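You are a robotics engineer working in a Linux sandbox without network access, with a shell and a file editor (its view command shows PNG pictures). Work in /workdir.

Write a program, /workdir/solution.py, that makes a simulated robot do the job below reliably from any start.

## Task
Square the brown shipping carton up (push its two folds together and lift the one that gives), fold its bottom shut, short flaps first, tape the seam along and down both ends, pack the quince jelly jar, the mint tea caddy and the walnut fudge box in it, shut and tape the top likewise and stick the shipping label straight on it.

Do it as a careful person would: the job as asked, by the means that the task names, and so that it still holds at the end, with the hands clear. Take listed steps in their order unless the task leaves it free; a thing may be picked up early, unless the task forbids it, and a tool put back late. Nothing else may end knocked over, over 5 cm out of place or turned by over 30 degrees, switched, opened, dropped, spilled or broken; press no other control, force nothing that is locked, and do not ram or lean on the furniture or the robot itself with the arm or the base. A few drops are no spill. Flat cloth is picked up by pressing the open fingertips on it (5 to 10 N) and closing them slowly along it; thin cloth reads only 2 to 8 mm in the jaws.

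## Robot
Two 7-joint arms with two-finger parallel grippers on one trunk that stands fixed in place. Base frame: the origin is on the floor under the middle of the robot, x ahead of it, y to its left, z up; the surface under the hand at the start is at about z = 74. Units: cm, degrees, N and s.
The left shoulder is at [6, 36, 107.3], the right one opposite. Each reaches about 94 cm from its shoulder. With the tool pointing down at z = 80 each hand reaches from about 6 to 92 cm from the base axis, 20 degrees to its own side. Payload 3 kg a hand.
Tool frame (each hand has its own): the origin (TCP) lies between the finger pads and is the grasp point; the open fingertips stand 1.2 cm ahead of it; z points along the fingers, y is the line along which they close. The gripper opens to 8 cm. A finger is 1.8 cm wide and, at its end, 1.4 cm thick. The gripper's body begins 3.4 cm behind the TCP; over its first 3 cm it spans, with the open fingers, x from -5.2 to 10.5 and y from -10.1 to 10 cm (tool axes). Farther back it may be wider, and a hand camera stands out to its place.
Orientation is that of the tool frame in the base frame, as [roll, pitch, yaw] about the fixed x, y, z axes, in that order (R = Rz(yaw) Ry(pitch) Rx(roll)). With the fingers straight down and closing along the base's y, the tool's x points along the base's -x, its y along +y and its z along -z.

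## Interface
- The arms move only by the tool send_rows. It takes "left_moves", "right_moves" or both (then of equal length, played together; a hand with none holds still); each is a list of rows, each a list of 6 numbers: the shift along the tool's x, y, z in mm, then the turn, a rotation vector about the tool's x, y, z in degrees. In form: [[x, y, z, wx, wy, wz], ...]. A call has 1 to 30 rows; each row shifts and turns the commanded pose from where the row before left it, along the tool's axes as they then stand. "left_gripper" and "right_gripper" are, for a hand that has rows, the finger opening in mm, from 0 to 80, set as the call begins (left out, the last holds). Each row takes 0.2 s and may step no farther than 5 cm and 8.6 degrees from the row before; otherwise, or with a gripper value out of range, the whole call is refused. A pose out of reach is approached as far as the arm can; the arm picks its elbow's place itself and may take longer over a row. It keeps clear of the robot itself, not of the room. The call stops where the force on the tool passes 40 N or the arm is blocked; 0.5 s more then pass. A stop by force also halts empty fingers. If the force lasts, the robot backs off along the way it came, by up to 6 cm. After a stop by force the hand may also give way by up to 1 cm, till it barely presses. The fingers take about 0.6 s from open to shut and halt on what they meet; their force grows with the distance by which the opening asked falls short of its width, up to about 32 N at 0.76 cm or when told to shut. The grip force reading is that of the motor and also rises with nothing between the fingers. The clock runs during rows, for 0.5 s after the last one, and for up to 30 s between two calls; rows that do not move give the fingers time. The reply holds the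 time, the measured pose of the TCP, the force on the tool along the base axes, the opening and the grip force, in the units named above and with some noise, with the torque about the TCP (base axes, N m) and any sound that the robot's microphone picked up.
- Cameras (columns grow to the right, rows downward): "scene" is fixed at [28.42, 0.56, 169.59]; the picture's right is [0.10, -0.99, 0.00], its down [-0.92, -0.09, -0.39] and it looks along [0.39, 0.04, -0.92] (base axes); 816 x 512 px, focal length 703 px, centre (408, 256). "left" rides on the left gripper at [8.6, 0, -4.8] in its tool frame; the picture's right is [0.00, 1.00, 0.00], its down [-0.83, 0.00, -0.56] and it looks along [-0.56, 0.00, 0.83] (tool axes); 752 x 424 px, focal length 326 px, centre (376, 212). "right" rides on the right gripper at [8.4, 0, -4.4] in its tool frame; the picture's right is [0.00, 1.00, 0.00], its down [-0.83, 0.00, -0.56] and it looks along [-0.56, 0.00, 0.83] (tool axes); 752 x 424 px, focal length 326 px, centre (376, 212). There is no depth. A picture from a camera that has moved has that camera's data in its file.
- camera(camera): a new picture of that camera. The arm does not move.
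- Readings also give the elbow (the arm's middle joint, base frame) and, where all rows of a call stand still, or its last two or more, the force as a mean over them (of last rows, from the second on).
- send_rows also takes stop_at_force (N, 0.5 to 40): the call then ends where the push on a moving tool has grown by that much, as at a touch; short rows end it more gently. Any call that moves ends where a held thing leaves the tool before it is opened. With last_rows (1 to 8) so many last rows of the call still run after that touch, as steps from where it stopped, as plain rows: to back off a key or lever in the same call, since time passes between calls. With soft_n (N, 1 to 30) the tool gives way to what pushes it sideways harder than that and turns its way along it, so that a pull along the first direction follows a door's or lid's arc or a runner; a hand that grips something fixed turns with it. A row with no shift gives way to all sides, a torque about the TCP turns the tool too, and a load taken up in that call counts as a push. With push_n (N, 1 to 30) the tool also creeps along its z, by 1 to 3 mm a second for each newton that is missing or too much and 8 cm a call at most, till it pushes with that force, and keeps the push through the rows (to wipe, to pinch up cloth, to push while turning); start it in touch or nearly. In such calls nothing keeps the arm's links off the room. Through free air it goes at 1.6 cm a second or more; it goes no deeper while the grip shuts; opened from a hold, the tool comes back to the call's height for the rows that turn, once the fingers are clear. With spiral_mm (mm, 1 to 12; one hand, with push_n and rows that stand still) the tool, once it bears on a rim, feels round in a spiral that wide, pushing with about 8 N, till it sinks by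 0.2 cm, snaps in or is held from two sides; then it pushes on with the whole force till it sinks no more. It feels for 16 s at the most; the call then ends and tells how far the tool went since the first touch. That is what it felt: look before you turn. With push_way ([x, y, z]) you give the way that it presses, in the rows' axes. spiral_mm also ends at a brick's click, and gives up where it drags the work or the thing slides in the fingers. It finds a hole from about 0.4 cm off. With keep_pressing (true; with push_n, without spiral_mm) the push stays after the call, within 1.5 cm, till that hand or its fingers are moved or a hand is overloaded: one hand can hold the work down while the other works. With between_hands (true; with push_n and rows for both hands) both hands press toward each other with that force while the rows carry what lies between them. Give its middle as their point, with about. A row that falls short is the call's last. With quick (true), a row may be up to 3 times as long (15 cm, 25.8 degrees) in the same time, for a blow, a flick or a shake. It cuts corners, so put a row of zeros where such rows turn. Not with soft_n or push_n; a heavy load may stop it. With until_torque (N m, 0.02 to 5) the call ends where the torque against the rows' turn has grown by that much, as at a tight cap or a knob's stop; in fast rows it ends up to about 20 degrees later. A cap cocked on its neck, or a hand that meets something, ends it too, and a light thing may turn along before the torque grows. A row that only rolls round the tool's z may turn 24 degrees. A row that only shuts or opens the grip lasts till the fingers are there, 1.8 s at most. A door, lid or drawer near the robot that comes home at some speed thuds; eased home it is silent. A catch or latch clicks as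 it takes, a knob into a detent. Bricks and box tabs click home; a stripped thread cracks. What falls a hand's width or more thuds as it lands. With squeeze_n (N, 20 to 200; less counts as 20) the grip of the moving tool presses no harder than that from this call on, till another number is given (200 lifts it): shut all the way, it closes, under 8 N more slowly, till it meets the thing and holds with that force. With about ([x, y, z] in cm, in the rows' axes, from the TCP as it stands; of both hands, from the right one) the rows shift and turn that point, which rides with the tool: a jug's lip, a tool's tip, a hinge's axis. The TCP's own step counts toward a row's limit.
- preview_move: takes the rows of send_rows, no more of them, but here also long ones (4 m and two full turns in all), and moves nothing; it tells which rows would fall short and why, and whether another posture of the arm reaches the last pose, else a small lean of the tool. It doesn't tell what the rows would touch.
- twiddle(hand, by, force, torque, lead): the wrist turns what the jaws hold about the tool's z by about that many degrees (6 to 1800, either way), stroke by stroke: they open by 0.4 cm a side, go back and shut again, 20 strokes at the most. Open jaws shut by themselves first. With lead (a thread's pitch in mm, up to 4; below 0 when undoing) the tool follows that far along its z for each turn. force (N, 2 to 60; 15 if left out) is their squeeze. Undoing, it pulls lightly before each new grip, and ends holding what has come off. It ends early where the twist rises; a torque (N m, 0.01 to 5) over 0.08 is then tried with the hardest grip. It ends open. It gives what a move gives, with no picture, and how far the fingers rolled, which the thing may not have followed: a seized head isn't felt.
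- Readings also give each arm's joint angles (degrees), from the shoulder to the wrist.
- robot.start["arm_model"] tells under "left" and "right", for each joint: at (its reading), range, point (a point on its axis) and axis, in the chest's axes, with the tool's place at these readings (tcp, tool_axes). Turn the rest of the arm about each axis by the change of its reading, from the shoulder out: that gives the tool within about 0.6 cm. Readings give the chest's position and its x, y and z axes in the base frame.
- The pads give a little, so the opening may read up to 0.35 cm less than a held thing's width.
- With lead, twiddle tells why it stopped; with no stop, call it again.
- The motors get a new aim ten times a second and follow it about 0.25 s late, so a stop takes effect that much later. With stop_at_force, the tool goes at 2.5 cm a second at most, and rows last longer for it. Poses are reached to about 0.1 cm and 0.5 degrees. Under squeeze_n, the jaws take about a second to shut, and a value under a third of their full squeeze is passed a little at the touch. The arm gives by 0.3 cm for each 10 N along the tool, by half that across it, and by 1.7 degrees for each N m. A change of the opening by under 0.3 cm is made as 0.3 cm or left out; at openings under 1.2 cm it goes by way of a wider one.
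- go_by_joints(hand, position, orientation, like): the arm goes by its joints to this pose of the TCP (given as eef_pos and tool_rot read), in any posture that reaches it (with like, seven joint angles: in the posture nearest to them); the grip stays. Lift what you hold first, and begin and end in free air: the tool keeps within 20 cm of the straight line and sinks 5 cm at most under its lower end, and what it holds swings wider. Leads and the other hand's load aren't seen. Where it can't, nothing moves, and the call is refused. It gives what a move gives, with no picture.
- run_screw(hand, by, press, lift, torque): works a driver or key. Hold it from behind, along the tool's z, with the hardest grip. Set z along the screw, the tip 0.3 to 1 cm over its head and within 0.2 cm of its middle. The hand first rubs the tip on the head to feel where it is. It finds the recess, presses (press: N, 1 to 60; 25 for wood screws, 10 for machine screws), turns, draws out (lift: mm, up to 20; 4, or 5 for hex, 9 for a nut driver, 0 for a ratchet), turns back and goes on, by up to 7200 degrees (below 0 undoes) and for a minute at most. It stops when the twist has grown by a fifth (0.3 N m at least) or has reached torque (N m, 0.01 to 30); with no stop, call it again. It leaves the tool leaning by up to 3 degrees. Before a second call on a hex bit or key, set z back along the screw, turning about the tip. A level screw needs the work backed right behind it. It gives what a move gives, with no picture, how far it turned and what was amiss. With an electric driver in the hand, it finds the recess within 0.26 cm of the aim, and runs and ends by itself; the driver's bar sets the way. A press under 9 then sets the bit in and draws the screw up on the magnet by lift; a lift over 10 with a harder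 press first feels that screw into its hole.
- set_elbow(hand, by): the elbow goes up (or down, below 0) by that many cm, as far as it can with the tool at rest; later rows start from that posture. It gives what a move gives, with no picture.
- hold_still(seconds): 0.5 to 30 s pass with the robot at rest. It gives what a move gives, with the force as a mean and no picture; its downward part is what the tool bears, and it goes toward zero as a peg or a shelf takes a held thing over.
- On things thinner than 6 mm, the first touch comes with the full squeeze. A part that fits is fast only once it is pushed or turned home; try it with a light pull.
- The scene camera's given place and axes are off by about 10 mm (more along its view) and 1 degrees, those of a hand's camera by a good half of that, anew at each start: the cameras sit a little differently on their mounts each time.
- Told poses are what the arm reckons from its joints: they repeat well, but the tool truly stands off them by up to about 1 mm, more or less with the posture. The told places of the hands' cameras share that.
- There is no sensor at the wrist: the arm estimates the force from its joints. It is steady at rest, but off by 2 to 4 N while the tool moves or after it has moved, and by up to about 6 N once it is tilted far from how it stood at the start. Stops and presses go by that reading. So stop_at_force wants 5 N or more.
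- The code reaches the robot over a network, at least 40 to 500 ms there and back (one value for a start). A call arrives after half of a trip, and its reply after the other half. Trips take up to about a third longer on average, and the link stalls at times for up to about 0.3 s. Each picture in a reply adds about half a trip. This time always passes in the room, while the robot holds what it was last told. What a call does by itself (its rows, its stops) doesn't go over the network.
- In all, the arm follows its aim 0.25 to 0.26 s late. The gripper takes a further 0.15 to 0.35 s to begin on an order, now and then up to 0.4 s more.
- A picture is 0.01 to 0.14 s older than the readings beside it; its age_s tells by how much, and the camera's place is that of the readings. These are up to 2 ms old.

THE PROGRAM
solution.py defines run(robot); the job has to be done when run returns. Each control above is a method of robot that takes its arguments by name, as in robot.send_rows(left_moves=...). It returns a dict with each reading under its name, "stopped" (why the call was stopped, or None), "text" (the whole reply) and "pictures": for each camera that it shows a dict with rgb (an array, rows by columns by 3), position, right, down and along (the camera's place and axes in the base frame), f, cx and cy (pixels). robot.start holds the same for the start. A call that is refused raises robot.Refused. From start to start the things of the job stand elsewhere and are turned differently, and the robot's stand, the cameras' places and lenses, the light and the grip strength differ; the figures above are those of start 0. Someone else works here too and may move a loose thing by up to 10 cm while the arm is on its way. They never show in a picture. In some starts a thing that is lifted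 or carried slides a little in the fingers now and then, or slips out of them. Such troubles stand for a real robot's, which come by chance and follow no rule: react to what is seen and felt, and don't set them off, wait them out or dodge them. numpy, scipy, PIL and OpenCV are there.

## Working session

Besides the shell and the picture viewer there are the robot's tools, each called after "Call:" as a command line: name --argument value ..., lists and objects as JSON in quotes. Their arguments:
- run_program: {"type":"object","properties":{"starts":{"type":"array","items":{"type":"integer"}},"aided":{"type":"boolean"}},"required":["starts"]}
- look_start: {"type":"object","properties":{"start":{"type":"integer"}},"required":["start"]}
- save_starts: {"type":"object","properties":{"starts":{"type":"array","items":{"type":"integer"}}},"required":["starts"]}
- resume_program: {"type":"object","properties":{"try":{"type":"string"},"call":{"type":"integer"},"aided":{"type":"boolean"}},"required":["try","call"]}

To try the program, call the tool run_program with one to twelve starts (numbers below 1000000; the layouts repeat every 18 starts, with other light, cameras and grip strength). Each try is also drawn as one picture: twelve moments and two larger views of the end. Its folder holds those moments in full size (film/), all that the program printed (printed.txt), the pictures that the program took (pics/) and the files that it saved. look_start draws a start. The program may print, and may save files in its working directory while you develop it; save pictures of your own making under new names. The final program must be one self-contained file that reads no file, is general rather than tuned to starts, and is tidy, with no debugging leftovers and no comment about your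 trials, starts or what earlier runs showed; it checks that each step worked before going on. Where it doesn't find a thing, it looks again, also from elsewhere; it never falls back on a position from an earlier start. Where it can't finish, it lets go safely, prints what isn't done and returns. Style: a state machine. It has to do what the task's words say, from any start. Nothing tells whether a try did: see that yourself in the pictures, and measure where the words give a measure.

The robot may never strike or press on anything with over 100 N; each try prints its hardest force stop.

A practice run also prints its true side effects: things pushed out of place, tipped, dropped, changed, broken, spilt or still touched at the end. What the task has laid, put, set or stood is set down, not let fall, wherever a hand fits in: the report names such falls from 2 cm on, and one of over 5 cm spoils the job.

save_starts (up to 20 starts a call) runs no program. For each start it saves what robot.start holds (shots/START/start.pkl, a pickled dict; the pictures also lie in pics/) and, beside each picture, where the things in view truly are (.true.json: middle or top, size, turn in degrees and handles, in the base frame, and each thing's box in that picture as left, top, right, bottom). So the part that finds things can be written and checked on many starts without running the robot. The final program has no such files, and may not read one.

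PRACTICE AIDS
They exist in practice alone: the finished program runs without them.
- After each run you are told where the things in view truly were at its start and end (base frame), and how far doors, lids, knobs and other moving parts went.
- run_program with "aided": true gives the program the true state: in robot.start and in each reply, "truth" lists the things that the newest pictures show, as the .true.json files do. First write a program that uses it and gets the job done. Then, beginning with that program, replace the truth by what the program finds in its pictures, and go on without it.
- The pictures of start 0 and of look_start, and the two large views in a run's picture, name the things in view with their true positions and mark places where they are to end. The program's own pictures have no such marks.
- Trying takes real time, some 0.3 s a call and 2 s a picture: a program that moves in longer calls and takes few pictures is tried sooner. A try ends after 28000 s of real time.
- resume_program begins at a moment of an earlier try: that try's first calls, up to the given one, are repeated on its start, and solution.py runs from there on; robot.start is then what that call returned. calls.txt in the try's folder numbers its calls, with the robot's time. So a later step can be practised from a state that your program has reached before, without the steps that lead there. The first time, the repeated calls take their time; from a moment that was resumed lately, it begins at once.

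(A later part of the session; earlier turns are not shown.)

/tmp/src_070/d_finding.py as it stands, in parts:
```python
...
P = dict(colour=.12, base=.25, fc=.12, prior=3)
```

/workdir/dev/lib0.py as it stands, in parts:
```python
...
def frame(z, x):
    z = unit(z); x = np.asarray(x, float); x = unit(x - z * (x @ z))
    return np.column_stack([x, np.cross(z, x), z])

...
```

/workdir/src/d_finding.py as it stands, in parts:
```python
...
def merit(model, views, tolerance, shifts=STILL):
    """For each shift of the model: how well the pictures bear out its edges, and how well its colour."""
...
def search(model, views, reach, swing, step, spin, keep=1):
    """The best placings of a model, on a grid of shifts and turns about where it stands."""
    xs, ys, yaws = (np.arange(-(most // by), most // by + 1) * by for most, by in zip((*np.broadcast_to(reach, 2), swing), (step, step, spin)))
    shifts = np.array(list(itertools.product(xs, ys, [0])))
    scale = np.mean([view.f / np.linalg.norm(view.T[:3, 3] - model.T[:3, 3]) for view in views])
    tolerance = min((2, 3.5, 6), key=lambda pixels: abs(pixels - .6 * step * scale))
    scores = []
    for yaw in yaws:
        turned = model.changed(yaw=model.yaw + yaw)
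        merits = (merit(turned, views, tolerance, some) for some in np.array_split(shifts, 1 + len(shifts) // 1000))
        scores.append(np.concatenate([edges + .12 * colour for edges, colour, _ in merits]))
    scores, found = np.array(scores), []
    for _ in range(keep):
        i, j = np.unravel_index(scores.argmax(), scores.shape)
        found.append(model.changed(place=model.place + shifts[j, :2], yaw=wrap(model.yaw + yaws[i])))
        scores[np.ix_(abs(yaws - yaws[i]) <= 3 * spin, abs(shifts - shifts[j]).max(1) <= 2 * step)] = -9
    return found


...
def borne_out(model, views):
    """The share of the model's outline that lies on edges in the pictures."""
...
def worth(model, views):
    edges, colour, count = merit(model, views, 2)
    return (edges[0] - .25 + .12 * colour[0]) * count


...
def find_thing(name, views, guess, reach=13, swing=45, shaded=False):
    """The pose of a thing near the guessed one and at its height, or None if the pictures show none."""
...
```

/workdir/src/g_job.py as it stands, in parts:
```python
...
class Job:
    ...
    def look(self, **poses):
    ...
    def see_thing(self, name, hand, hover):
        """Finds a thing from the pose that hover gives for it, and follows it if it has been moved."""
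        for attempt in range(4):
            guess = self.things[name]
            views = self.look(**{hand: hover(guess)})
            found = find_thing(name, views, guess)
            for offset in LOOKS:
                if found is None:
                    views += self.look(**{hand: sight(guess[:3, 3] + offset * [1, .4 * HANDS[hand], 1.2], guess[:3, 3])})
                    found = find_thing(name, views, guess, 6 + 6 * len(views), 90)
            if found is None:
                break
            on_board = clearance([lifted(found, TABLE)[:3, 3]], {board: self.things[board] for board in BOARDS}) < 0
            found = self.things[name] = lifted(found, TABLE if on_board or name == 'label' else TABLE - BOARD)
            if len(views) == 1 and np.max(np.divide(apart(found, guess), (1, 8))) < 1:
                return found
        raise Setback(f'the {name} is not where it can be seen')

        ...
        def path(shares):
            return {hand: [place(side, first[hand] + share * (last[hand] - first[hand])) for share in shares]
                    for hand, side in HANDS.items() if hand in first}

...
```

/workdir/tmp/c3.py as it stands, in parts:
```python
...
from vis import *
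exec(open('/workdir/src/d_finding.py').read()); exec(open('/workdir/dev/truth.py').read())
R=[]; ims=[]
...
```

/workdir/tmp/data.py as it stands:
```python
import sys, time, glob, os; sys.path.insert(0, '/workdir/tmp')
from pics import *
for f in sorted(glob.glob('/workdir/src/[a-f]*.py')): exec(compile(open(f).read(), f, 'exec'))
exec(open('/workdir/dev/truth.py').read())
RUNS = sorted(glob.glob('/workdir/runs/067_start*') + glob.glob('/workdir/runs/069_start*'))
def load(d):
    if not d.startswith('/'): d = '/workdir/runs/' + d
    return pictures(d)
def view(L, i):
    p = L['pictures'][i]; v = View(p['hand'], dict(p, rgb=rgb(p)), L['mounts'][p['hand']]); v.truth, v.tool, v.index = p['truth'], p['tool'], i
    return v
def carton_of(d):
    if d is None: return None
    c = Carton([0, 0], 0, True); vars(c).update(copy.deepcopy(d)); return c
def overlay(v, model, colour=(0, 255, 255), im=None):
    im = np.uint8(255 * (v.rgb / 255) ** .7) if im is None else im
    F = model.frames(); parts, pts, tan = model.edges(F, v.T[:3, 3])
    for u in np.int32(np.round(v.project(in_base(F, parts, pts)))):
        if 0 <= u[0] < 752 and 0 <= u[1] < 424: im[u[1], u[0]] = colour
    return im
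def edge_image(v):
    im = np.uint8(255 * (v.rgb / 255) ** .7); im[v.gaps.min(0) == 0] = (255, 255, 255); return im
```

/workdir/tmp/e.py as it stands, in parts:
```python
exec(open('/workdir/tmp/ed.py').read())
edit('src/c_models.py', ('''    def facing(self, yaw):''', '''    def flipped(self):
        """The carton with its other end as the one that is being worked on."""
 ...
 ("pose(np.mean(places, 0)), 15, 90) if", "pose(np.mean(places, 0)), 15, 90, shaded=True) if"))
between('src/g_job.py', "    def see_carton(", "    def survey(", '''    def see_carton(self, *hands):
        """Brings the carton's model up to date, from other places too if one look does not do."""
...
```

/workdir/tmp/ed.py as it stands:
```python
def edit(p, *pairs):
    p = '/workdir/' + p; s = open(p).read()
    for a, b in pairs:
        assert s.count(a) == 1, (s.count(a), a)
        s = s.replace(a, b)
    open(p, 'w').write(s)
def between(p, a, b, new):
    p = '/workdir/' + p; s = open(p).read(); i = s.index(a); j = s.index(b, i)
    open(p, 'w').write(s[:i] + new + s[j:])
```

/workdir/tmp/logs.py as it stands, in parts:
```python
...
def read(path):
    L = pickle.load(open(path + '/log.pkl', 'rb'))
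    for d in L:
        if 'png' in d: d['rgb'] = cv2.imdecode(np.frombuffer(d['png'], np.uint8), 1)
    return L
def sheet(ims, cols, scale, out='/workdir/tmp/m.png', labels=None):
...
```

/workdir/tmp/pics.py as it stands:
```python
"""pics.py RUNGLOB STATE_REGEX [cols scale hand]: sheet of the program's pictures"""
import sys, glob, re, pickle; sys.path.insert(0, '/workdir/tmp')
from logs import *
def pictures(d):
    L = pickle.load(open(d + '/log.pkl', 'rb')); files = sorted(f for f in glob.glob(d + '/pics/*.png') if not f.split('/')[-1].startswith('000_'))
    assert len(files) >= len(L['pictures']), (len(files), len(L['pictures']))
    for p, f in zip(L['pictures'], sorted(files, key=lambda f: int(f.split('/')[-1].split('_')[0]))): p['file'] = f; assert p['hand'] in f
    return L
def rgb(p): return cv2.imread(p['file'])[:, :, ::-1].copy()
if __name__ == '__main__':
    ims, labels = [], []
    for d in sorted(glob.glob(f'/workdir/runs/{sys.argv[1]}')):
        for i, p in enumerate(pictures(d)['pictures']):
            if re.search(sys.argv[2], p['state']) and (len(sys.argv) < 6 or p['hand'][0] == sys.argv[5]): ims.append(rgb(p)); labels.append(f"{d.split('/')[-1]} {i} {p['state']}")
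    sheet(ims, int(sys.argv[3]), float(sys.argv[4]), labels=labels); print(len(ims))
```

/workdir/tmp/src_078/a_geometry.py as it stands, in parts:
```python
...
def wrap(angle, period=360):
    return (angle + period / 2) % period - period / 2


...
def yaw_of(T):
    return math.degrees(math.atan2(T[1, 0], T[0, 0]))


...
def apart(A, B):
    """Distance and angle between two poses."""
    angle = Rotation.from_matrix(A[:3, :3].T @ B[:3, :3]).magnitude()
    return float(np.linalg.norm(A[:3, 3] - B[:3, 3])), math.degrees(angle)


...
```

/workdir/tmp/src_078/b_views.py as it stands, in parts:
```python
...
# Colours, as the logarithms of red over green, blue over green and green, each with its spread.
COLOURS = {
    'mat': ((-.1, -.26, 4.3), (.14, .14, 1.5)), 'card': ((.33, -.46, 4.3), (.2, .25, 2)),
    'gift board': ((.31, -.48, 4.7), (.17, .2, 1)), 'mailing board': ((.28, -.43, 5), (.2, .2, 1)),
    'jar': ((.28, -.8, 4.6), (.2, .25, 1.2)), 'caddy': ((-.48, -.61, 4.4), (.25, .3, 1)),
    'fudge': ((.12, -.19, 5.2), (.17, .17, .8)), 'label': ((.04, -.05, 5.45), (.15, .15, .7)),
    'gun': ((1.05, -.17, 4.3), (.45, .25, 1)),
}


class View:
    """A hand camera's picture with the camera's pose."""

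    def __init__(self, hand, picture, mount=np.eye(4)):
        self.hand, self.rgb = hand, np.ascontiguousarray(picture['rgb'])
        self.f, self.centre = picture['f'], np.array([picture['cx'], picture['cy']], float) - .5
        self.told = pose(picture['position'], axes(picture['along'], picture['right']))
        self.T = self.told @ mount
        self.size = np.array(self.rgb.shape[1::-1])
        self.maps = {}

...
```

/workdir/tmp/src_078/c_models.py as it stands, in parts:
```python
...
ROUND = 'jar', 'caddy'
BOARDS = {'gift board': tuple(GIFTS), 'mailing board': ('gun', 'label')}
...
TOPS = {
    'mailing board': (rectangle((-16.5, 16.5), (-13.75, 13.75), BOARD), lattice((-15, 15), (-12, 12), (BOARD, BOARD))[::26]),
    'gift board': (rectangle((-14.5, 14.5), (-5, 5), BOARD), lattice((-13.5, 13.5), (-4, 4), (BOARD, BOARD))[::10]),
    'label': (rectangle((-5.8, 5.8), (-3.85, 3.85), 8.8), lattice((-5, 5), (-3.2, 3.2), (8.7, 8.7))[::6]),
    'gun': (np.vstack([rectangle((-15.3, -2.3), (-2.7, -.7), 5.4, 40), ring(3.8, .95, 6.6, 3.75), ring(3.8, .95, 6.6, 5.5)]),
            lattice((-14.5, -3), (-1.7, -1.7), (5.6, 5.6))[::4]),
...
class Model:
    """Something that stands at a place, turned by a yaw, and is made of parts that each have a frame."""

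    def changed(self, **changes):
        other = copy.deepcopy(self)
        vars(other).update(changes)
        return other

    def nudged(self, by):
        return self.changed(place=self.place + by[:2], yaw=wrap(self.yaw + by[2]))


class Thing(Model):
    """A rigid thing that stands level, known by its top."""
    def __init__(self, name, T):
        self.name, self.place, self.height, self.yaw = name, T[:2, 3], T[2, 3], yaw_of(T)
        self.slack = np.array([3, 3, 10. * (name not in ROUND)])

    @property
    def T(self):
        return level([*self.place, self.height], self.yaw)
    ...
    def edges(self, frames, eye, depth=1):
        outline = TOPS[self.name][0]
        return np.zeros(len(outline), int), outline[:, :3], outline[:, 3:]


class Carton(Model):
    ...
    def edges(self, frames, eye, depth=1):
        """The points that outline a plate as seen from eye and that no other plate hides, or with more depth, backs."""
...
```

```bash
cd /workdir && export OMP_NUM_THREADS=1 && python3 - <<'E'
exec(open('tmp/ed.py').read())
between('src/b_views.py', "COLOURS = {", "\n\nclass View", """COLOURS = {
    'mat': ((-.1, -.25, 4.4), (.17, .17, 1.5)), 'card': ((.33, -.46, 4.3), (.2, .25, 2)),
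    'gift board': ((.28, -.5, 4.6), (.2, .22, 1.1)), 'mailing board': ((.24, -.38, 4.8), (.22, .25, 1.2)),
    'jar': ((.3, -.78, 4.6), (.25, .3, 1.3)), 'caddy': ((-.45, -.58, 4.4), (.33, .35, 1.3)),
    'fudge': ((.12, -.19, 5.1), (.23, .23, 1.1)), 'label': ((.04, -.05, 5.35), (.23, .23, 1)),
    'gun': ((1, -.1, 4.2), (.6, .45, 1.6)),
}
""")
edit('src/c_models.py',
 ('''    """Something that stands at a place, turned by a yaw, and is made of parts that each have a frame."""
''', '''    """Something that stands at a place, turned by a yaw, and is made of parts that each have a frame."""
    colour_weight = .12
'''),
 ("        self.slack = np.array([3, 3, 10. * (name not in ROUND)])\n",
  "        self.slack = np.array([3, 3, 10. * (name not in ROUND)])\n        if name in ROUND:\n            self.colour_weight = .3\n"))
edit('src/d_finding.py',
 ("[edges + .12 * colour for", "[edges + model.colour_weight * colour for"),
 ("(edges[0] - .25 + .12 * colour[0])", "(edges[0] - .25 + model.colour_weight * colour[0])"))
edit('src/g_job.py',
 ("""            if len(views) == 1 and np.max(np.divide(apart(found, guess), (1, 8))) < 1:
                return found
""", """            if np.max(np.divide(apart(found, guess), (1, 8))) < 1:
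                if len(views) > 1:
                    self.look(**{hand: hover(found)})
                return found
"""))
E
cat > tmp/c5.py <<'E'
import sys; sys.path.insert(0,'/workdir/tmp')
from data import *
import multiprocessing as mp
def one(d):
    L=load(d); out=[]; V={}
    for f in L['finds']:
        k=f['kind']
        if k not in TOPS: continue
        vs=[V.setdefault(i,None) or view(L,i) for i in f['views']]
        for i,v in zip(f['views'],vs): V[i]=v
        st=f['state']
        a=dict(survey=((26,56),90) if k not in BOARDS else (5.5,90,True),check_gift=(2.5,20,True),smooth_label=(10,),check_label=(10,)).get(st,() if len(vs)==1 else (6+6*len(vs),90))
        T=find_thing(k,vs,np.array(f['guess']),*a); O=f['out']
        if (T is None)!=(O is None) or T is not None and (apart(T,np.array(O))[0]>.25 or k not in ROUND and abs(wrap(yaw_of(T)-yaw_of(np.array(O)),180))>1.5): out.append(f"{d[-11:]} {k} {st} {len(vs)} new {T is not None and np.round(T[:2,3],1)} old {O is not None and np.round(np.array(O)[:2,3],1)}")
        if len(V)>20: V.clear()
        if len(out)>5: break
    return out
with mp.Pool(3) as P:
    for o in P.imap(one,pickle.load(open('/workdir/tmp/ds.pkl','rb'))[-36:]):
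        for l in o: print(l,flush=True)
E
time python3 tmp/c5.py
```

```text
070_start30 mailing board survey 8 new [ 64.7 -41.1] old [ 53.  -40.2]
070_start30 label take_label 1 new False old [ 76.3 -32.4]
070_start30 label take_label 1 new False old [ 76.1 -32.4]
072_start48 gun survey 8 new [ 62.5 -45.5] old [ 62.5 -46.1]
080_start69 jar pick_gift 1 new [61.7 26.1] old False
080_start71 gun take_gun 1 new [ 72.4 -30.6] old False
080_start71 gun take_gun 2 new [ 72.4 -30.6] old False
080_start71 gun take_gun 1 new [ 72.4 -30.6] old False
080_start71 gun take_gun 1 new [ 72.4 -30.6] old False
080_start71 gun take_gun 2 new [ 72.4 -30.6] old False
080_start71 gun take_gun 1 new [ 72.4 -30.6] old False
real	4m25.347s
user	8m33.708s
sys	0m2.195s
```

```bash
cd /workdir && export OMP_NUM_THREADS=1 && grep -n "> label" runs/070_start30/trace.txt | cut -c1-150; cat > tmp/c6.py <<'E'
import sys; sys.path.insert(0,'/workdir/tmp')
from data import *
L=load('070_start30'); ims=[]
for f in L['finds']:
    if f['kind']=='label' and f['state']=='take_label':
        vs=[view(L,i) for i in f['views']]; print(np.round(np.array(f['guess'])[:3,3],1), len(vs))
        t=Thing('label',np.array(f['out'])) if f['out'] is not None else None
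        if t: print(borne_out(t,vs),merit(t,vs,2)); ims.append(overlay(vs[0],t))
sheet(ims[:2],2,.8)
E
python3 tmp/c6.py
```

```text
11:   > label 72.2,-34.4,74.0 y-4.5 sh0.97 col0.84  TRUE 72.0,-34.3 y-4.0 t0
455:   > label 72.2,-34.4,74.0 y-4.3 sh0.97 col0.94  TRUE 72.0,-34.3 y-4.0 t0
457:   > label 76.3,-32.4,72.8 y-4.5 sh0.56 col0.92  TRUE 72.0,-34.3 y-4.0 t0
459:   > label 76.1,-32.4,72.8 y-4.3 sh0.56 col0.86  TRUE 72.0,-34.3 y-4.0 t0
472:   > label None sh0.55 col0.87  TRUE 72.1,-34.3 y-5.0 t0
474:   > label None sh0.48 col0.84  TRUE 72.1,-34.3 y-5.0 t0
476:   > label None sh0.50 col0.85  TRUE 72.1,-34.3 y-5.0 t0
478:   > label None sh0.53 col0.94  TRUE 72.1,-34.3 y-5.0 t0
489:   > label None sh0.52 col0.88  TRUE 72.1,-34.3 y-5.0 t0
491:   > label None sh0.49 col0.85  TRUE 72.1,-34.3 y-5.0 t0
493:   > label None sh0.49 col0.86  TRUE 72.1,-34.3 y-5.0 t0
495:   > label None sh0.48 col0.94  TRUE 72.1,-34.3 y-5.0 t0
506:   > label None sh0.52 col0.91  TRUE 72.1,-34.3 y-5.0 t0
508:   > label None sh0.48 col0.88  TRUE 72.1,-34.3 y-5.0 t0
510:   > label None sh0.49 col0.88  TRUE 72.1,-34.3 y-5.0 t0
512:   > label None sh0.47 col0.96  TRUE 72.1,-34.3 y-5.0 t0
523:   > label None sh0.55 col0.87  TRUE 72.1,-34.3 y-5.0 t0
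525:   > label None sh0.51 col0.87  TRUE 72.1,-34.3 y-5.0 t0
527:   > label None sh0.50 col0.88  TRUE 72.1,-34.3 y-5.0 t0
529:   > label None sh0.49 col0.94  TRUE 72.1,-34.3 y-5.0 t0
541:   > label None sh0.52 col0.90  TRUE 72.1,-34.3 y-5.0 t0
543:   > label None sh0.48 col0.86  TRUE 72.1,-34.3 y-5.0 t0
545:   > label None sh0.49 col0.87  TRUE 72.1,-34.3 y-5.0 t0
547:   > label None sh0.48 col0.96  TRUE 72.1,-34.3 y-5.0 t0
558:   > label None sh0.55 col0.90  TRUE 72.1,-34.3 y-5.0 t0
560:   > label None sh0.48 col0.85  TRUE 72.1,-34.3 y-5.0 t0
562:   > label None sh0.48 col0.87  TRUE 72.1,-34.3 y-5.0 t0
564:   > label None sh0.47 col0.94  TRUE 72.1,-34.3 y-5.0 t0
[ 72.2 -34.4  74. ] 1
0.967741935483871 (array([0.6999845], dtype=float32), array([0.98055556]), 62)
[ 72.2 -34.4  72.8] 1
0.5645161290322581 (array([0.36919513], dtype=float32), array([0.97888889]), 62)
[ 76.3 -32.4  72.8] 1
0.5645161290322581 (array([0.3916137], dtype=float32), array([0.97055556]), 62)
[ 76.1 -32.4  72.8] 1
[ 76.1 -32.4  72.8] 2
[ 76.1 -32.4  72.8] 3
[ 76.1 -32.4  72.8] 4
[ 76.1 -32.4  72.8] 1
[ 76.1 -32.4  72.8] 2
[ 76.1 -32.4  72.8] 3
[ 76.1 -32.4  72.8] 4
[ 76.1 -32.4  72.8] 1
[ 76.1 -32.4  72.8] 2
[ 76.1 -32.4  72.8] 3
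[ 76.1 -32.4  72.8] 4
[ 76.1 -32.4  72.8] 1
[ 76.1 -32.4  72.8] 2
[ 76.1 -32.4  72.8] 3
[ 76.1 -32.4  72.8] 4
[ 76.1 -32.4  72.8] 1
[ 76.1 -32.4  72.8] 2
[ 76.1 -32.4  72.8] 3
[ 76.1 -32.4  72.8] 4
[ 76.1 -32.4  72.8] 1
[ 76.1 -32.4  72.8] 2
[ 76.1 -32.4  72.8] 3
[ 76.1 -32.4  72.8] 4
```

View /workdir/tmp/m.png

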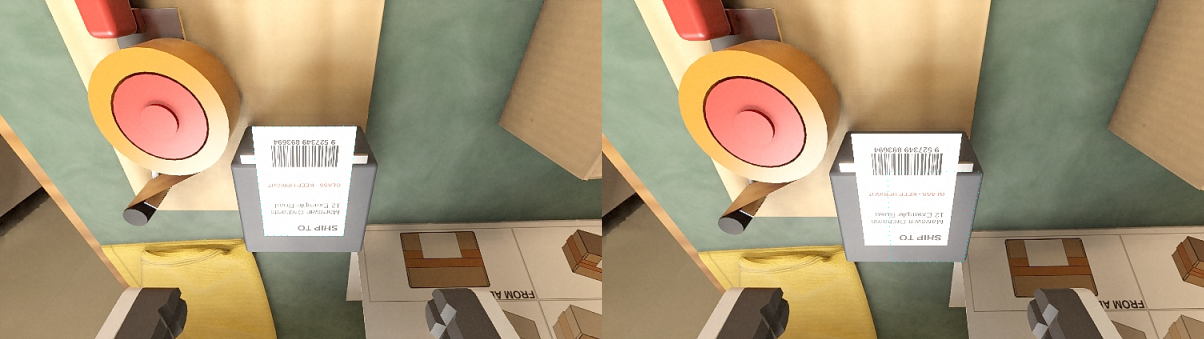

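```bash
cd /workdir && python3 build.py shadow
```

```text
shadow 1699 lines
```

Call:
run_program --starts '[71,1010,1042,1045,1057,1007,1048,1006,1013,1023,1051,1044]' --aided true

```text
start 71: the program ran to its end; ended at 1086 s after 391 calls; force stops 1, the hardest at 40 N; side effects: none; picture: runs/086_start71/film.png
truly, at the start (base frame, cm): quince jelly jar middle [80.4, 35.1, 78.7], turned 79.0 degrees; brown shipping carton inside top [69.7, 16.5, 81.8], turned -90.0 degrees; mint tea caddy middle [71.1, 37.0, 78.9], turned 79.0 degrees; walnut fudge box middle [61.8, 38.8, 77.2], turned 79.0 degrees; shipping label middle [81.3, -18.5, 82.7], turned -92.0 degrees; brown shipping carton right bottom flap middle [65.7, -2.0, 74.4], turned to -0.0 degrees (shut 90.0, open 0.0); brown shipping carton back bottom flap middle [65.3, 1.5, 75.1], turned to 0.0 degrees (shut 90.0, open 0.0); brown shipping carton back wall middle [74.2, 1.5, 75.1], turned to 178.0 degrees (shut 90.0, open 0.0); mailing board middle [74.0, -25.4, 74.6], turned -92.0 degrees; red tape gun middle [72.3, -30.5, 78.1], turned -2.0 degrees; brown shipping carton front bottom flap middle [65.3, 16.5, 74.2], turned to 0.0 degrees (shut 90.0, open 0.0); label feeder middle [83.9, -18.6, 78.9], turned -92.0 degrees; brown shipping carton left bottom flap middle [65.7, 20.0, 74.8], turned to 0.0 degrees (shut 90.0, open 0.0); brown shipping carton back top flap middle [83.1, 1.5, 75.1], turned to 0.0 degrees (shut 90.0, open 0.0)
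truly, at the end (base frame, cm): brown shipping carton middle [67.2, 2.0, 79.2], turned 160.0 degrees; shipping label middle [68.7, 6.3, 84.5], turned -111.0 degrees; brown shipping carton right top flap middle [62.7, 11.9, 83.9], turned to 89.9 degrees (shut 90.0, open 0.0); brown shipping carton back top flap middle [70.8, 13.0, 84.3], turned to 90.2 degrees (shut 90.0, open 0.0); brown shipping carton right wall middle [59.1, 13.1, 79.2], turned to 88.4 degrees (shut 90.0, open 0.0); red tape gun middle [71.7, -30.8, 78.1], turned -3.0 degrees; brown shipping carton back wall middle [72.1, 16.6, 79.2], turned to 91.6 degrees (shut 90.0, open 0.0); gift board middle [71.1, 37.0, 74.6], turned 79.0 degrees; brown shipping carton front top flap middle [68.5, 5.6, 84.3], turned to 90.2 degrees (shut 90.0, open 0.0)
truly, parts that move: brown shipping carton right bottom flap turns from 90 (shut) to 0 (open) degrees: -0 at the start, -0 to 150.2 on the way, 89.7 at the end; brown shipping carton back bottom flap turns from 90 (shut) to 0 (open) degrees: 0 at the start, -1.5 to 90.3 on the way, 90 at the end; brown shipping carton back wall turns from 90 (shut) to 0 (open) degrees: 178 at the start, 45 to 178 on the way, 91.6 at the end; brown shipping carton front bottom flap turns from 90 (shut) to 0 (open) degrees: 0 at the start, -1.9 to 90.3 on the way, 90 at the end; brown shipping carton left bottom flap turns from 90 (shut) to 0 (open) degrees: 0 at the start, -1.4 to 148.7 on the way, 89.7 at the end; brown shipping carton back top flap turns from 90 (shut) to 0 (open) degrees: 0 at the start, -121.5 to 90.3 on the way, 90.2 at the end; brown shipping carton left wall turns from 90 (shut) to 0 (open) degrees: 2 at the start, 2 to 135 on the way, 88.4 at the end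; brown shipping carton left top flap turns from 90 (shut) to 0 (open) degrees: 0 at the start, -0.5 to 152.4 on the way, 92.2 at the end
! stick_label #363 stopped in row 22 (right hand): the force on the tool passed its limit at 40 N (the readin
label 0.1,-3.3 -1.1
The carton is packed, taped and labelled.

start 1010: the program ran to its end; ended at 1115 s after 390 calls; force stops 1, the hardest at 40 N; side effects: none; picture: runs/086_start1010/film.png
truly, at the start (base frame, cm): brown shipping carton middle [69.2, 1.5, 74.2], turned -90.0 degrees; quince jelly jar middle [80.8, 21.1, 78.7], turned 69.0 degrees; brown shipping carton inside top [64.7, 1.5, 81.8], turned -90.0 degrees; mint tea caddy middle [71.9, 24.6, 78.9], turned 69.0 degrees; walnut fudge box middle [63.1, 28.0, 77.2], turned 69.0 degrees; shipping label middle [79.1, -34.9, 82.7], turned -98.0 degrees; gift board middle [71.9, 24.6, 74.6], turned 69.0 degrees; brown shipping carton back bottom flap middle [60.3, -13.5, 75.1], turned to 0.0 degrees (shut 90.0, open 0.0); brown shipping carton back wall middle [69.2, -13.5, 75.1], turned to 178.0 degrees (shut 90.0, open 0.0); red tape gun middle [69.0, -46.0, 78.1], turned -8.0 degrees; label feeder middle [81.7, -35.3, 78.9], turned -98.0 degrees; mailing board middle [71.2, -41.1, 74.6], turned -98.0 degrees; brown shipping carton back top flap middle [78.1, -13.5, 75.1], turned to 0.0 degrees (shut 90.0, open 0.0); brown shipping carton left bottom flap middle [60.7, 5.0, 74.8], turned to 0.0 degrees (shut 90.0, open 0.0); brown shipping carton left wall middle [69.2, 5.0, 74.8], turned to 2.0 degrees (shut 90.0, open 0.0)
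truly, at the end (base frame, cm): brown shipping carton middle [63.6, -13.4, 79.2], turned 173.0 degrees; shipping label middle [64.1, -9.3, 84.5], turned -97.0 degrees; brown shipping carton front top flap middle [64.0, -9.6, 84.3], turned to 90.2 degrees (shut 90.0, open 0.0); brown shipping carton right top flap middle [57.0, -4.7, 83.9], turned to 89.9 degrees (shut 90.0, open 0.0); red tape gun middle [68.5, -46.4, 78.1], turned -9.0 degrees; mailing board middle [71.3, -41.1, 74.6], turned -98.0 degrees; gift board middle [71.9, 24.6, 74.6], turned 69.0 degrees; brown shipping carton left top flap middle [71.6, -6.7, 83.9], turned to 89.9 degrees (shut 90.0, open 0.0)
truly, parts that move: brown shipping carton back bottom flap turns from 90 (shut) to 0 (open) degrees: 0 at the start, -1.4 to 90.4 on the way, 90 at the end; brown shipping carton back wall turns from 90 (shut) to 0 (open) degrees: 178 at the start, 45 to 178 on the way, 91.5 at the end; brown shipping carton back top flap turns from 90 (shut) to 0 (open) degrees: 0 at the start, -120.2 to 90.3 on the way, 90.2 at the end; brown shipping carton left bottom flap turns from 90 (shut) to 0 (open) degrees: 0 at the start, -1 to 149.1 on the way, 89.7 at the end; brown shipping carton left wall turns from 90 (shut) to 0 (open) degrees: 2 at the start, 2 to 135 on the way, 88.5 at the end; brown shipping carton right bottom flap turns from 90 (shut) to 0 (open) degrees: -0 at the start, -0 to 154.7 on the way, 89.7 at the end; brown shipping carton right wall turns from 90 (shut) to 0 (open) degrees: 2 at the start, 2 to 135 on the way, 88.5 at the end; brown shipping carton front bottom flap turns from 90 (shut) to 0 (open) degrees: 0 at the start, -2.2 to 90.3 on the way, 90 at the end
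! stick_label #362 stopped in row 21 (right hand): the force on the tool passed its limit at 40 N (the readin
label 0.2,-3.8 0.6
The carton is packed, taped and labelled.

start 1042: the program ran to its end; ended at 1101 s after 381 calls; force stops 0; side effects: none; picture: runs/086_start1042/film.png
truly, at the start (base frame, cm): brown shipping carton middle [74.2, 6.5, 74.2], turned -90.0 degrees; quince jelly jar middle [64.3, 33.1, 78.7], turned -107.0 degrees; brown shipping carton inside top [69.7, 6.5, 81.8], turned -90.0 degrees; mint tea caddy middle [73.4, 30.2, 78.9], turned -107.0 degrees; walnut fudge box middle [82.4, 27.3, 77.2], turned -107.0 degrees; shipping label middle [84.0, -28.6, 82.7], turned -91.0 degrees; brown shipping carton back bottom flap middle [65.3, -8.5, 75.1], turned to 0.0 degrees (shut 90.0, open 0.0); brown shipping carton back wall middle [74.2, -8.5, 75.1], turned to 178.0 degrees (shut 90.0, open 0.0); brown shipping carton front bottom flap middle [65.3, 6.5, 74.2], turned to 0.0 degrees (shut 90.0, open 0.0); brown shipping carton left bottom flap middle [65.7, 10.0, 74.8], turned to 0.0 degrees (shut 90.0, open 0.0); brown shipping carton back top flap middle [83.1, -8.5, 75.1], turned to 0.0 degrees (shut 90.0, open 0.0); brown shipping carton left wall middle [74.2, 10.0, 74.8], turned to 2.0 degrees (shut 90.0, open 0.0); gift board middle [73.4, 30.2, 74.6], turned -107.0 degrees; mailing board middle [76.9, -35.7, 74.6], turned -91.0 degrees; label feeder middle [86.6, -28.7, 78.9], turned -91.0 degrees; brown shipping carton front top flap middle [83.1, 6.5, 74.2], turned to 0.0 degrees (shut 90.0, open 0.0)
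truly, at the end (base frame, cm): brown shipping carton middle [66.7, -7.9, 79.2], turned 160.0 degrees; shipping label middle [68.3, -4.2, 84.5], turned -111.0 degrees; red tape gun middle [74.7, -41.2, 78.1], turned -1.0 degrees; gift board middle [73.4, 30.2, 74.6], turned -107.0 degrees; brown shipping carton front top flap middle [68.0, -4.3, 84.3], turned to 90.3 degrees (shut 90.0, open 0.0); brown shipping carton right top flap middle [62.3, 2.0, 83.9], turned to 90.0 degrees (shut 90.0, open 0.0)
truly, parts that move: brown shipping carton back bottom flap turns from 90 (shut) to 0 (open) degrees: 0 at the start, -1.4 to 90.4 on the way, 90 at the end; brown shipping carton back wall turns from 90 (shut) to 0 (open) degrees: 178 at the start, 45 to 178 on the way, 91.4 at the end; brown shipping carton front bottom flap turns from 90 (shut) to 0 (open) degrees: 0 at the start, -2.2 to 90.4 on the way, 90 at the end; brown shipping carton left bottom flap turns from 90 (shut) to 0 (open) degrees: 0 at the start, -1.5 to 150.7 on the way, 89.7 at the end; brown shipping carton back top flap turns from 90 (shut) to 0 (open) degrees: 0 at the start, -122.1 to 90.3 on the way, 90.3 at the end; brown shipping carton left wall turns from 90 (shut) to 0 (open) degrees: 2 at the start, 2 to 135 on the way, 88.6 at the end; brown shipping carton front top flap turns from 90 (shut) to 0 (open) degrees: 0 at the start, -120.2 to 90.3 on the way, 90.3 at the end; brown shipping carton right bottom flap turns from 90 (shut) to 0 (open) degrees: -0 at the start, -0 to 153.8 on the way, 89.8 at the end
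label 0.4,-3.8 -0.0
The carton is packed, taped and labelled.

start 1045: the program ran to its end; ended at 1003 s after 392 calls; force stops 0; side effects: none; picture: runs/086_start1045/film.png
truly, at the start (base frame, cm): brown shipping carton middle [69.2, 1.5, 74.2], turned -90.0 degrees; quince jelly jar middle [58.8, 23.1, 78.7], turned -93.0 degrees; brown shipping carton inside top [64.7, 1.5, 81.8], turned -90.0 degrees; mint tea caddy middle [68.3, 22.7, 78.9], turned -93.0 degrees; walnut fudge box middle [77.8, 22.2, 77.2], turned -93.0 degrees; shipping label middle [79.1, -33.8, 82.7], turned -95.0 degrees; brown shipping carton back bottom flap middle [60.3, -13.5, 75.1], turned to 0.0 degrees (shut 90.0, open 0.0); brown shipping carton back wall middle [69.2, -13.5, 75.1], turned to 178.0 degrees (shut 90.0, open 0.0); brown shipping carton front bottom flap middle [60.3, 1.5, 74.2], turned to 0.0 degrees (shut 90.0, open 0.0); mailing board middle [71.5, -40.3, 74.6], turned -95.0 degrees; red tape gun middle [69.6, -45.3, 78.1], turned -5.0 degrees; brown shipping carton back top flap middle [78.1, -13.5, 75.1], turned to 0.0 degrees (shut 90.0, open 0.0); label feeder middle [81.7, -34.0, 78.9], turned -95.0 degrees; brown shipping carton left bottom flap middle [60.7, 5.0, 74.8], turned to 0.0 degrees (shut 90.0, open 0.0); gift board middle [68.3, 22.7, 74.6], turned -93.0 degrees; brown shipping carton left wall middle [69.2, 5.0, 74.8], turned to 2.0 degrees (shut 90.0, open 0.0)
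truly, at the end (base frame, cm): brown shipping carton middle [63.6, -13.2, 79.2], turned 173.0 degrees; shipping label middle [64.2, -9.2, 84.5], turned -97.0 degrees; brown shipping carton front top flap middle [64.0, -9.4, 84.3], turned to 90.3 degrees (shut 90.0, open 0.0); red tape gun middle [68.9, -45.4, 78.1], turned -5.0 degrees; brown shipping carton right top flap middle [57.0, -4.6, 83.9], turned to 90.0 degrees (shut 90.0, open 0.0); gift board middle [68.3, 22.7, 74.6], turned -93.0 degrees; mailing board middle [71.6, -40.3, 74.6], turned -95.0 degrees; brown shipping carton left top flap middle [71.6, -6.5, 83.9], turned to 90.5 degrees (shut 90.0, open 0.0); brown shipping carton back top flap middle [64.5, -1.7, 84.3], turned to 90.3 degrees (shut 90.0, open 0.0); brown shipping carton right wall middle [53.1, -4.2, 79.2], turned to 88.5 degrees (shut 90.0, open 0.0)
truly, parts that move: brown shipping carton back bottom flap turns from 90 (shut) to 0 (open) degrees: 0 at the start, -1.4 to 90.3 on the way, 90 at the end; brown shipping carton back wall turns from 90 (shut) to 0 (open) degrees: 178 at the start, 45 to 178 on the way, 91.5 at the end; brown shipping carton front bottom flap turns from 90 (shut) to 0 (open) degrees: 0 at the start, -2.1 to 90.4 on the way, 90 at the end; brown shipping carton back top flap turns from 90 (shut) to 0 (open) degrees: 0 at the start, -121.4 to 90.3 on the way, 90.3 at the end; brown shipping carton left bottom flap turns from 90 (shut) to 0 (open) degrees: 0 at the start, -1 to 154 on the way, 90.3 at the end; brown shipping carton left wall turns from 90 (shut) to 0 (open) degrees: 2 at the start, 2 to 135 on the way, 88.5 at the end; brown shipping carton right bottom flap turns from 90 (shut) to 0 (open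) degrees: -0 at the start, -0 to 149 on the way, 89.7 at the end; brown shipping carton right wall turns from 90 (shut) to 0 (open) degrees: 2 at the start, 2 to 135 on the way, 88.5 at the end
label 0.3,-3.8 -0.1
The carton is packed, taped and labelled.

start 1057: the program ran to its end; ended at 974 s after 383 calls; force stops 0; side effects: none; picture: runs/086_start1057/film.png
truly, at the start (base frame, cm): brown shipping carton middle [69.2, 1.5, 74.2], turned -90.0 degrees; quince jelly jar middle [77.0, 20.5, 78.7], turned 76.0 degrees; brown shipping carton inside top [64.7, 1.5, 81.8], turned -90.0 degrees; mint tea caddy middle [67.8, 22.7, 78.9], turned 77.0 degrees; walnut fudge box middle [58.6, 24.9, 77.2], turned 76.0 degrees; shipping label middle [78.7, -33.5, 82.7], turned -87.0 degrees; brown shipping carton back bottom flap middle [60.3, -13.5, 75.1], turned to 0.0 degrees (shut 90.0, open 0.0); brown shipping carton back wall middle [69.2, -13.5, 75.1], turned to 178.0 degrees (shut 90.0, open 0.0); gift board middle [67.8, 22.7, 74.6], turned 76.0 degrees; brown shipping carton back top flap middle [78.1, -13.5, 75.1], turned to 0.0 degrees (shut 90.0, open 0.0); brown shipping carton front bottom flap middle [60.3, 1.5, 74.2], turned to 0.0 degrees (shut 90.0, open 0.0); brown shipping carton left bottom flap middle [60.7, 5.0, 74.8], turned to 0.0 degrees (shut 90.0, open 0.0); label feeder middle [81.3, -33.4, 78.9], turned -87.0 degrees; brown shipping carton left wall middle [69.2, 5.0, 74.8], turned to 2.0 degrees (shut 90.0, open 0.0); brown shipping carton front top flap middle [78.1, 1.5, 74.2], turned to 0.0 degrees (shut 90.0, open 0.0); brown shipping carton left top flap middle [77.7, 5.0, 74.8], turned to 0.0 degrees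 (shut 90.0, open 0.0)
truly, at the end (base frame, cm): brown shipping carton middle [63.5, -13.2, 79.2], turned 173.0 degrees; shipping label middle [64.0, -9.3, 84.5], turned -96.0 degrees; brown shipping carton front top flap middle [63.9, -9.4, 84.3], turned to 90.3 degrees (shut 90.0, open 0.0); brown shipping carton right top flap middle [56.8, -4.6, 83.9], turned to 90.0 degrees (shut 90.0, open 0.0); red tape gun middle [70.4, -46.5, 78.1], turned 3.0 degrees; gift board middle [67.8, 22.7, 74.6], turned 77.0 degrees; mailing board middle [72.2, -41.0, 74.6], turned -87.0 degrees; brown shipping carton left top flap middle [71.5, -6.5, 83.9], turned to 90.4 degrees (shut 90.0, open 0.0); brown shipping carton back top flap middle [64.4, -1.7, 84.3], turned to 90.3 degrees (shut 90.0, open 0.0); brown shipping carton right wall middle [53.0, -4.3, 79.2], turned to 88.5 degrees (shut 90.0, open 0.0)
truly, parts that move: brown shipping carton back bottom flap turns from 90 (shut) to 0 (open) degrees: 0 at the start, -1.5 to 90.3 on the way, 90 at the end; brown shipping carton back wall turns from 90 (shut) to 0 (open) degrees: 178 at the start, 45 to 178 on the way, 91.5 at the end; brown shipping carton back top flap turns from 90 (shut) to 0 (open) degrees: 0 at the start, -119.3 to 90.3 on the way, 90.3 at the end; brown shipping carton front bottom flap turns from 90 (shut) to 0 (open) degrees: 0 at the start, -2.1 to 90.3 on the way, 90 at the end; brown shipping carton left bottom flap turns from 90 (shut) to 0 (open) degrees: 0 at the start, -1.3 to 152.2 on the way, 89.7 at the end; brown shipping carton left wall turns from 90 (shut) to 0 (open) degrees: 2 at the start, 2 to 135 on the way, 88.5 at the end; brown shipping carton front top flap turns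 from 90 (shut) to 0 (open) degrees: 0 at the start, -121.2 to 90.3 on the way, 90.3 at the end; brown shipping carton left top flap turns from 90 (shut) to 0 (open) degrees: 0 at the start, -2.2 to 149.6 on the way, 90.4 at the end
? gun survey #13 70.5,-45.7,74.0 y-4.5 sh0.78 col0.29  TRUE 70.8,-46.3 y3.0 t0
label 0.2,-3.8 0.3
The carton is packed, taped and labelled.

start 1007: the program ran to its end; ended at 722 s after 311 calls; force stops 0; side effects: none; picture: runs/086_start1007/film.png
truly, at the start (base frame, cm): brown shipping carton middle [74.2, 16.5, 74.2], turned -90.0 degrees; quince jelly jar middle [80.4, 35.1, 78.7], turned 79.0 degrees; brown shipping carton inside top [69.7, 16.5, 81.8], turned -90.0 degrees; mint tea caddy middle [71.1, 37.0, 78.9], turned 79.0 degrees; walnut fudge box middle [61.8, 38.8, 77.2], turned 79.0 degrees; shipping label middle [81.3, -18.5, 82.7], turned -92.0 degrees; brown shipping carton right bottom flap middle [65.7, -2.0, 74.4], turned to -0.0 degrees (shut 90.0, open 0.0); red tape gun middle [72.3, -30.5, 78.1], turned -2.0 degrees; mailing board middle [74.0, -25.4, 74.6], turned -92.0 degrees; label feeder middle [83.9, -18.6, 78.9], turned -92.0 degrees; brown shipping carton back bottom flap middle [65.3, 1.5, 75.1], turned to 0.0 degrees (shut 90.0, open 0.0); brown shipping carton right wall middle [74.2, -2.0, 74.4], turned to 2.0 degrees (shut 90.0, open 0.0); brown shipping carton back wall middle [74.2, 1.5, 75.1], turned to 178.0 degrees (shut 90.0, open 0.0); brown shipping carton back top flap middle [83.1, 1.5, 75.1], turned to 0.0 degrees (shut 90.0, open 0.0); brown shipping carton front bottom flap middle [65.3, 16.5, 74.2], turned to 0.0 degrees (shut 90.0, open 0.0);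 gift board middle [71.1, 37.0, 74.6], turned 79.0 degrees
truly, at the end (base frame, cm): brown shipping carton middle [70.9, 16.4, 79.2], turned -20.0 degrees; quince jelly jar middle [69.9, 12.8, 77.9], turned 70.0 degrees; mint tea caddy middle [79.9, 51.1, 76.6], turned 174.0 degrees; walnut fudge box middle [61.8, 38.8, 77.2], turned 79.0 degrees; shipping label middle [81.3, -18.5, 82.7], turned -92.0 degrees; brown shipping carton left top flap middle [58.1, 12.8, 87.7], turned to 0.1 degrees (shut 90.0, open 0.0); brown shipping carton front top flap middle [72.1, 19.8, 85.6], turned to -70.3 degrees (shut 90.0, open 0.0); brown shipping carton left wall middle [58.1, 12.8, 79.2], turned to 87.4 degrees (shut 90.0, open 0.0); red tape gun middle [72.1, -30.6, 78.1], turned -3.0 degrees; gift board middle [71.1, 37.0, 74.6], turned 79.0 degrees; brown shipping carton back top flap middle [65.1, -1.7, 85.4], turned to -72.9 degrees (shut 90.0, open 0.0); mailing board middle [74.0, -25.4, 74.6], turned -92.0 degrees
truly, parts that move: brown shipping carton right bottom flap turns from 90 (shut) to 0 (open) degrees: -0 at the start, -0 to 154.7 on the way, 90.8 at the end; brown shipping carton back bottom flap turns from 90 (shut) to 0 (open) degrees: 0 at the start, -1.5 to 90.4 on the way, 90.2 at the end; brown shipping carton right wall turns from 90 (shut) to 0 (open) degrees: 2 at the start, 2 to 135 on the way, 87.4 at the end; brown shipping carton back wall turns from 90 (shut) to 0 (open) degrees: 178 at the start, 45 to 178 on the way, 92.6 at the end; brown shipping carton back top flap turns from 90 (shut) to 0 (open) degrees: 0 at the start, -121.6 to 1.9 on the way, -72.9 at the end; brown shipping carton front bottom flap turns from 90 (shut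) to 0 (open) degrees: 0 at the start, -2 to 90.3 on the way, 90.2 at the end; brown shipping carton left bottom flap turns from 90 (shut) to 0 (open) degrees: 0 at the start, -0.9 to 146.1 on the way, 89.9 at the end; brown shipping carton left wall turns from 90 (shut) to 0 (open) degrees: 2 at the start, 2 to 135 on the way, 87.4 at the end
! put_gift #220 stopped in row 7 (left hand): the held thing left the tool; the commanded pose is now the 
? caddy pick_gift #228 None sh0.28 col0.95  TRUE 79.9,51.1 y84.0 t89
? caddy pick_gift #230 None sh0.19 col0.61  TRUE 79.9,51.1 y84.0 t89
? caddy pick_gift #232 None sh0.13 col0.71  TRUE 79.9,51.1 y84.0 t89
? caddy pick_gift #234 None sh0.15 col0.48  TRUE 79.9,51.1 y84.0 t89
! pick_gift #234 the caddy is not where it can be seen
? caddy pick_gift #242 None sh0.25 col0.98  TRUE 79.9,51.1 y84.0 t89
? caddy pick_gift #244 None sh0.18 col0.59  TRUE 79.9,51.1 y84.0 t89
? caddy pick_gift #246 None sh0.16 col0.70  TRUE 79.9,51.1 y84.0 t89
? caddy pick_gift #248 None sh0.17 col0.51  TRUE 79.9,51.1 y84.0 t89
! pick_gift #248 the caddy is not where it can be seen
? caddy pick_gift #256 None sh0.25 col0.98  TRUE 79.9,51.1 y84.0 t89
? caddy pick_gift #258 None sh0.22 col0.59  TRUE 79.9,51.1 y84.0 t89
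? caddy pick_gift #260 None sh0.18 col0.69  TRUE 79.9,51.1 y84.0 t89
? caddy pick_gift #262 None sh0.14 col0.58  TRUE 79.9,51.1 y84.0 t89
! pick_gift #262 the caddy is not where it can be seen
? caddy pick_gift #270 None sh0.25 col0.98  TRUE 79.9,51.1 y84.0 t89
? caddy pick_gift #272 None sh0.19 col0.60  TRUE 79.9,51.1 y84.0 t89
? caddy pick_gift #274 None sh0.15 col0.70  TRUE 79.9,51.1 y84.0 t89
? caddy pick_gift #276 None sh0.14 col0.55  TRUE 79.9,51.1 y84.0 t89
! pick_gift #276 the caddy is not where it can be seen
? caddy pick_gift #284 None sh0.19 col0.98  TRUE 79.9,51.1 y84.0 t89
? caddy pick_gift #286 None sh0.22 col0.59  TRUE 79.9,51.1 y84.0 t89
? caddy pick_gift #288 None sh0.12 col0.73  TRUE 79.9,51.1 y84.0 t89
? caddy pick_gift #290 None sh0.14 col0.50  TRUE 79.9,51.1 y84.0 t89
! pick_gift #290 the caddy is not where it can be seen
? caddy pick_gift #298 None sh0.28 col0.98  TRUE 79.9,51.1 y84.0 t89
? caddy pick_gift #300 None sh0.21 col0.61  TRUE 79.9,51.1 y84.0 t89
? caddy pick_gift #302 None sh0.15 col0.69  TRUE 79.9,51.1 y84.0 t89
? caddy pick_gift #304 None sh0.12 col0.58  TRUE 79.9,51.1 y84.0 t89
! pick_gift #304 the caddy is not where it can be seen
Not done: packing the gifts, shutting the top, taping the top, sticking the label on. Last trouble: the caddy is not where it can be seen.

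start 1048: the program ran to its end; ended at 1139 s after 386 calls; force stops 0; side effects: none; picture: runs/086_start1048/film.png
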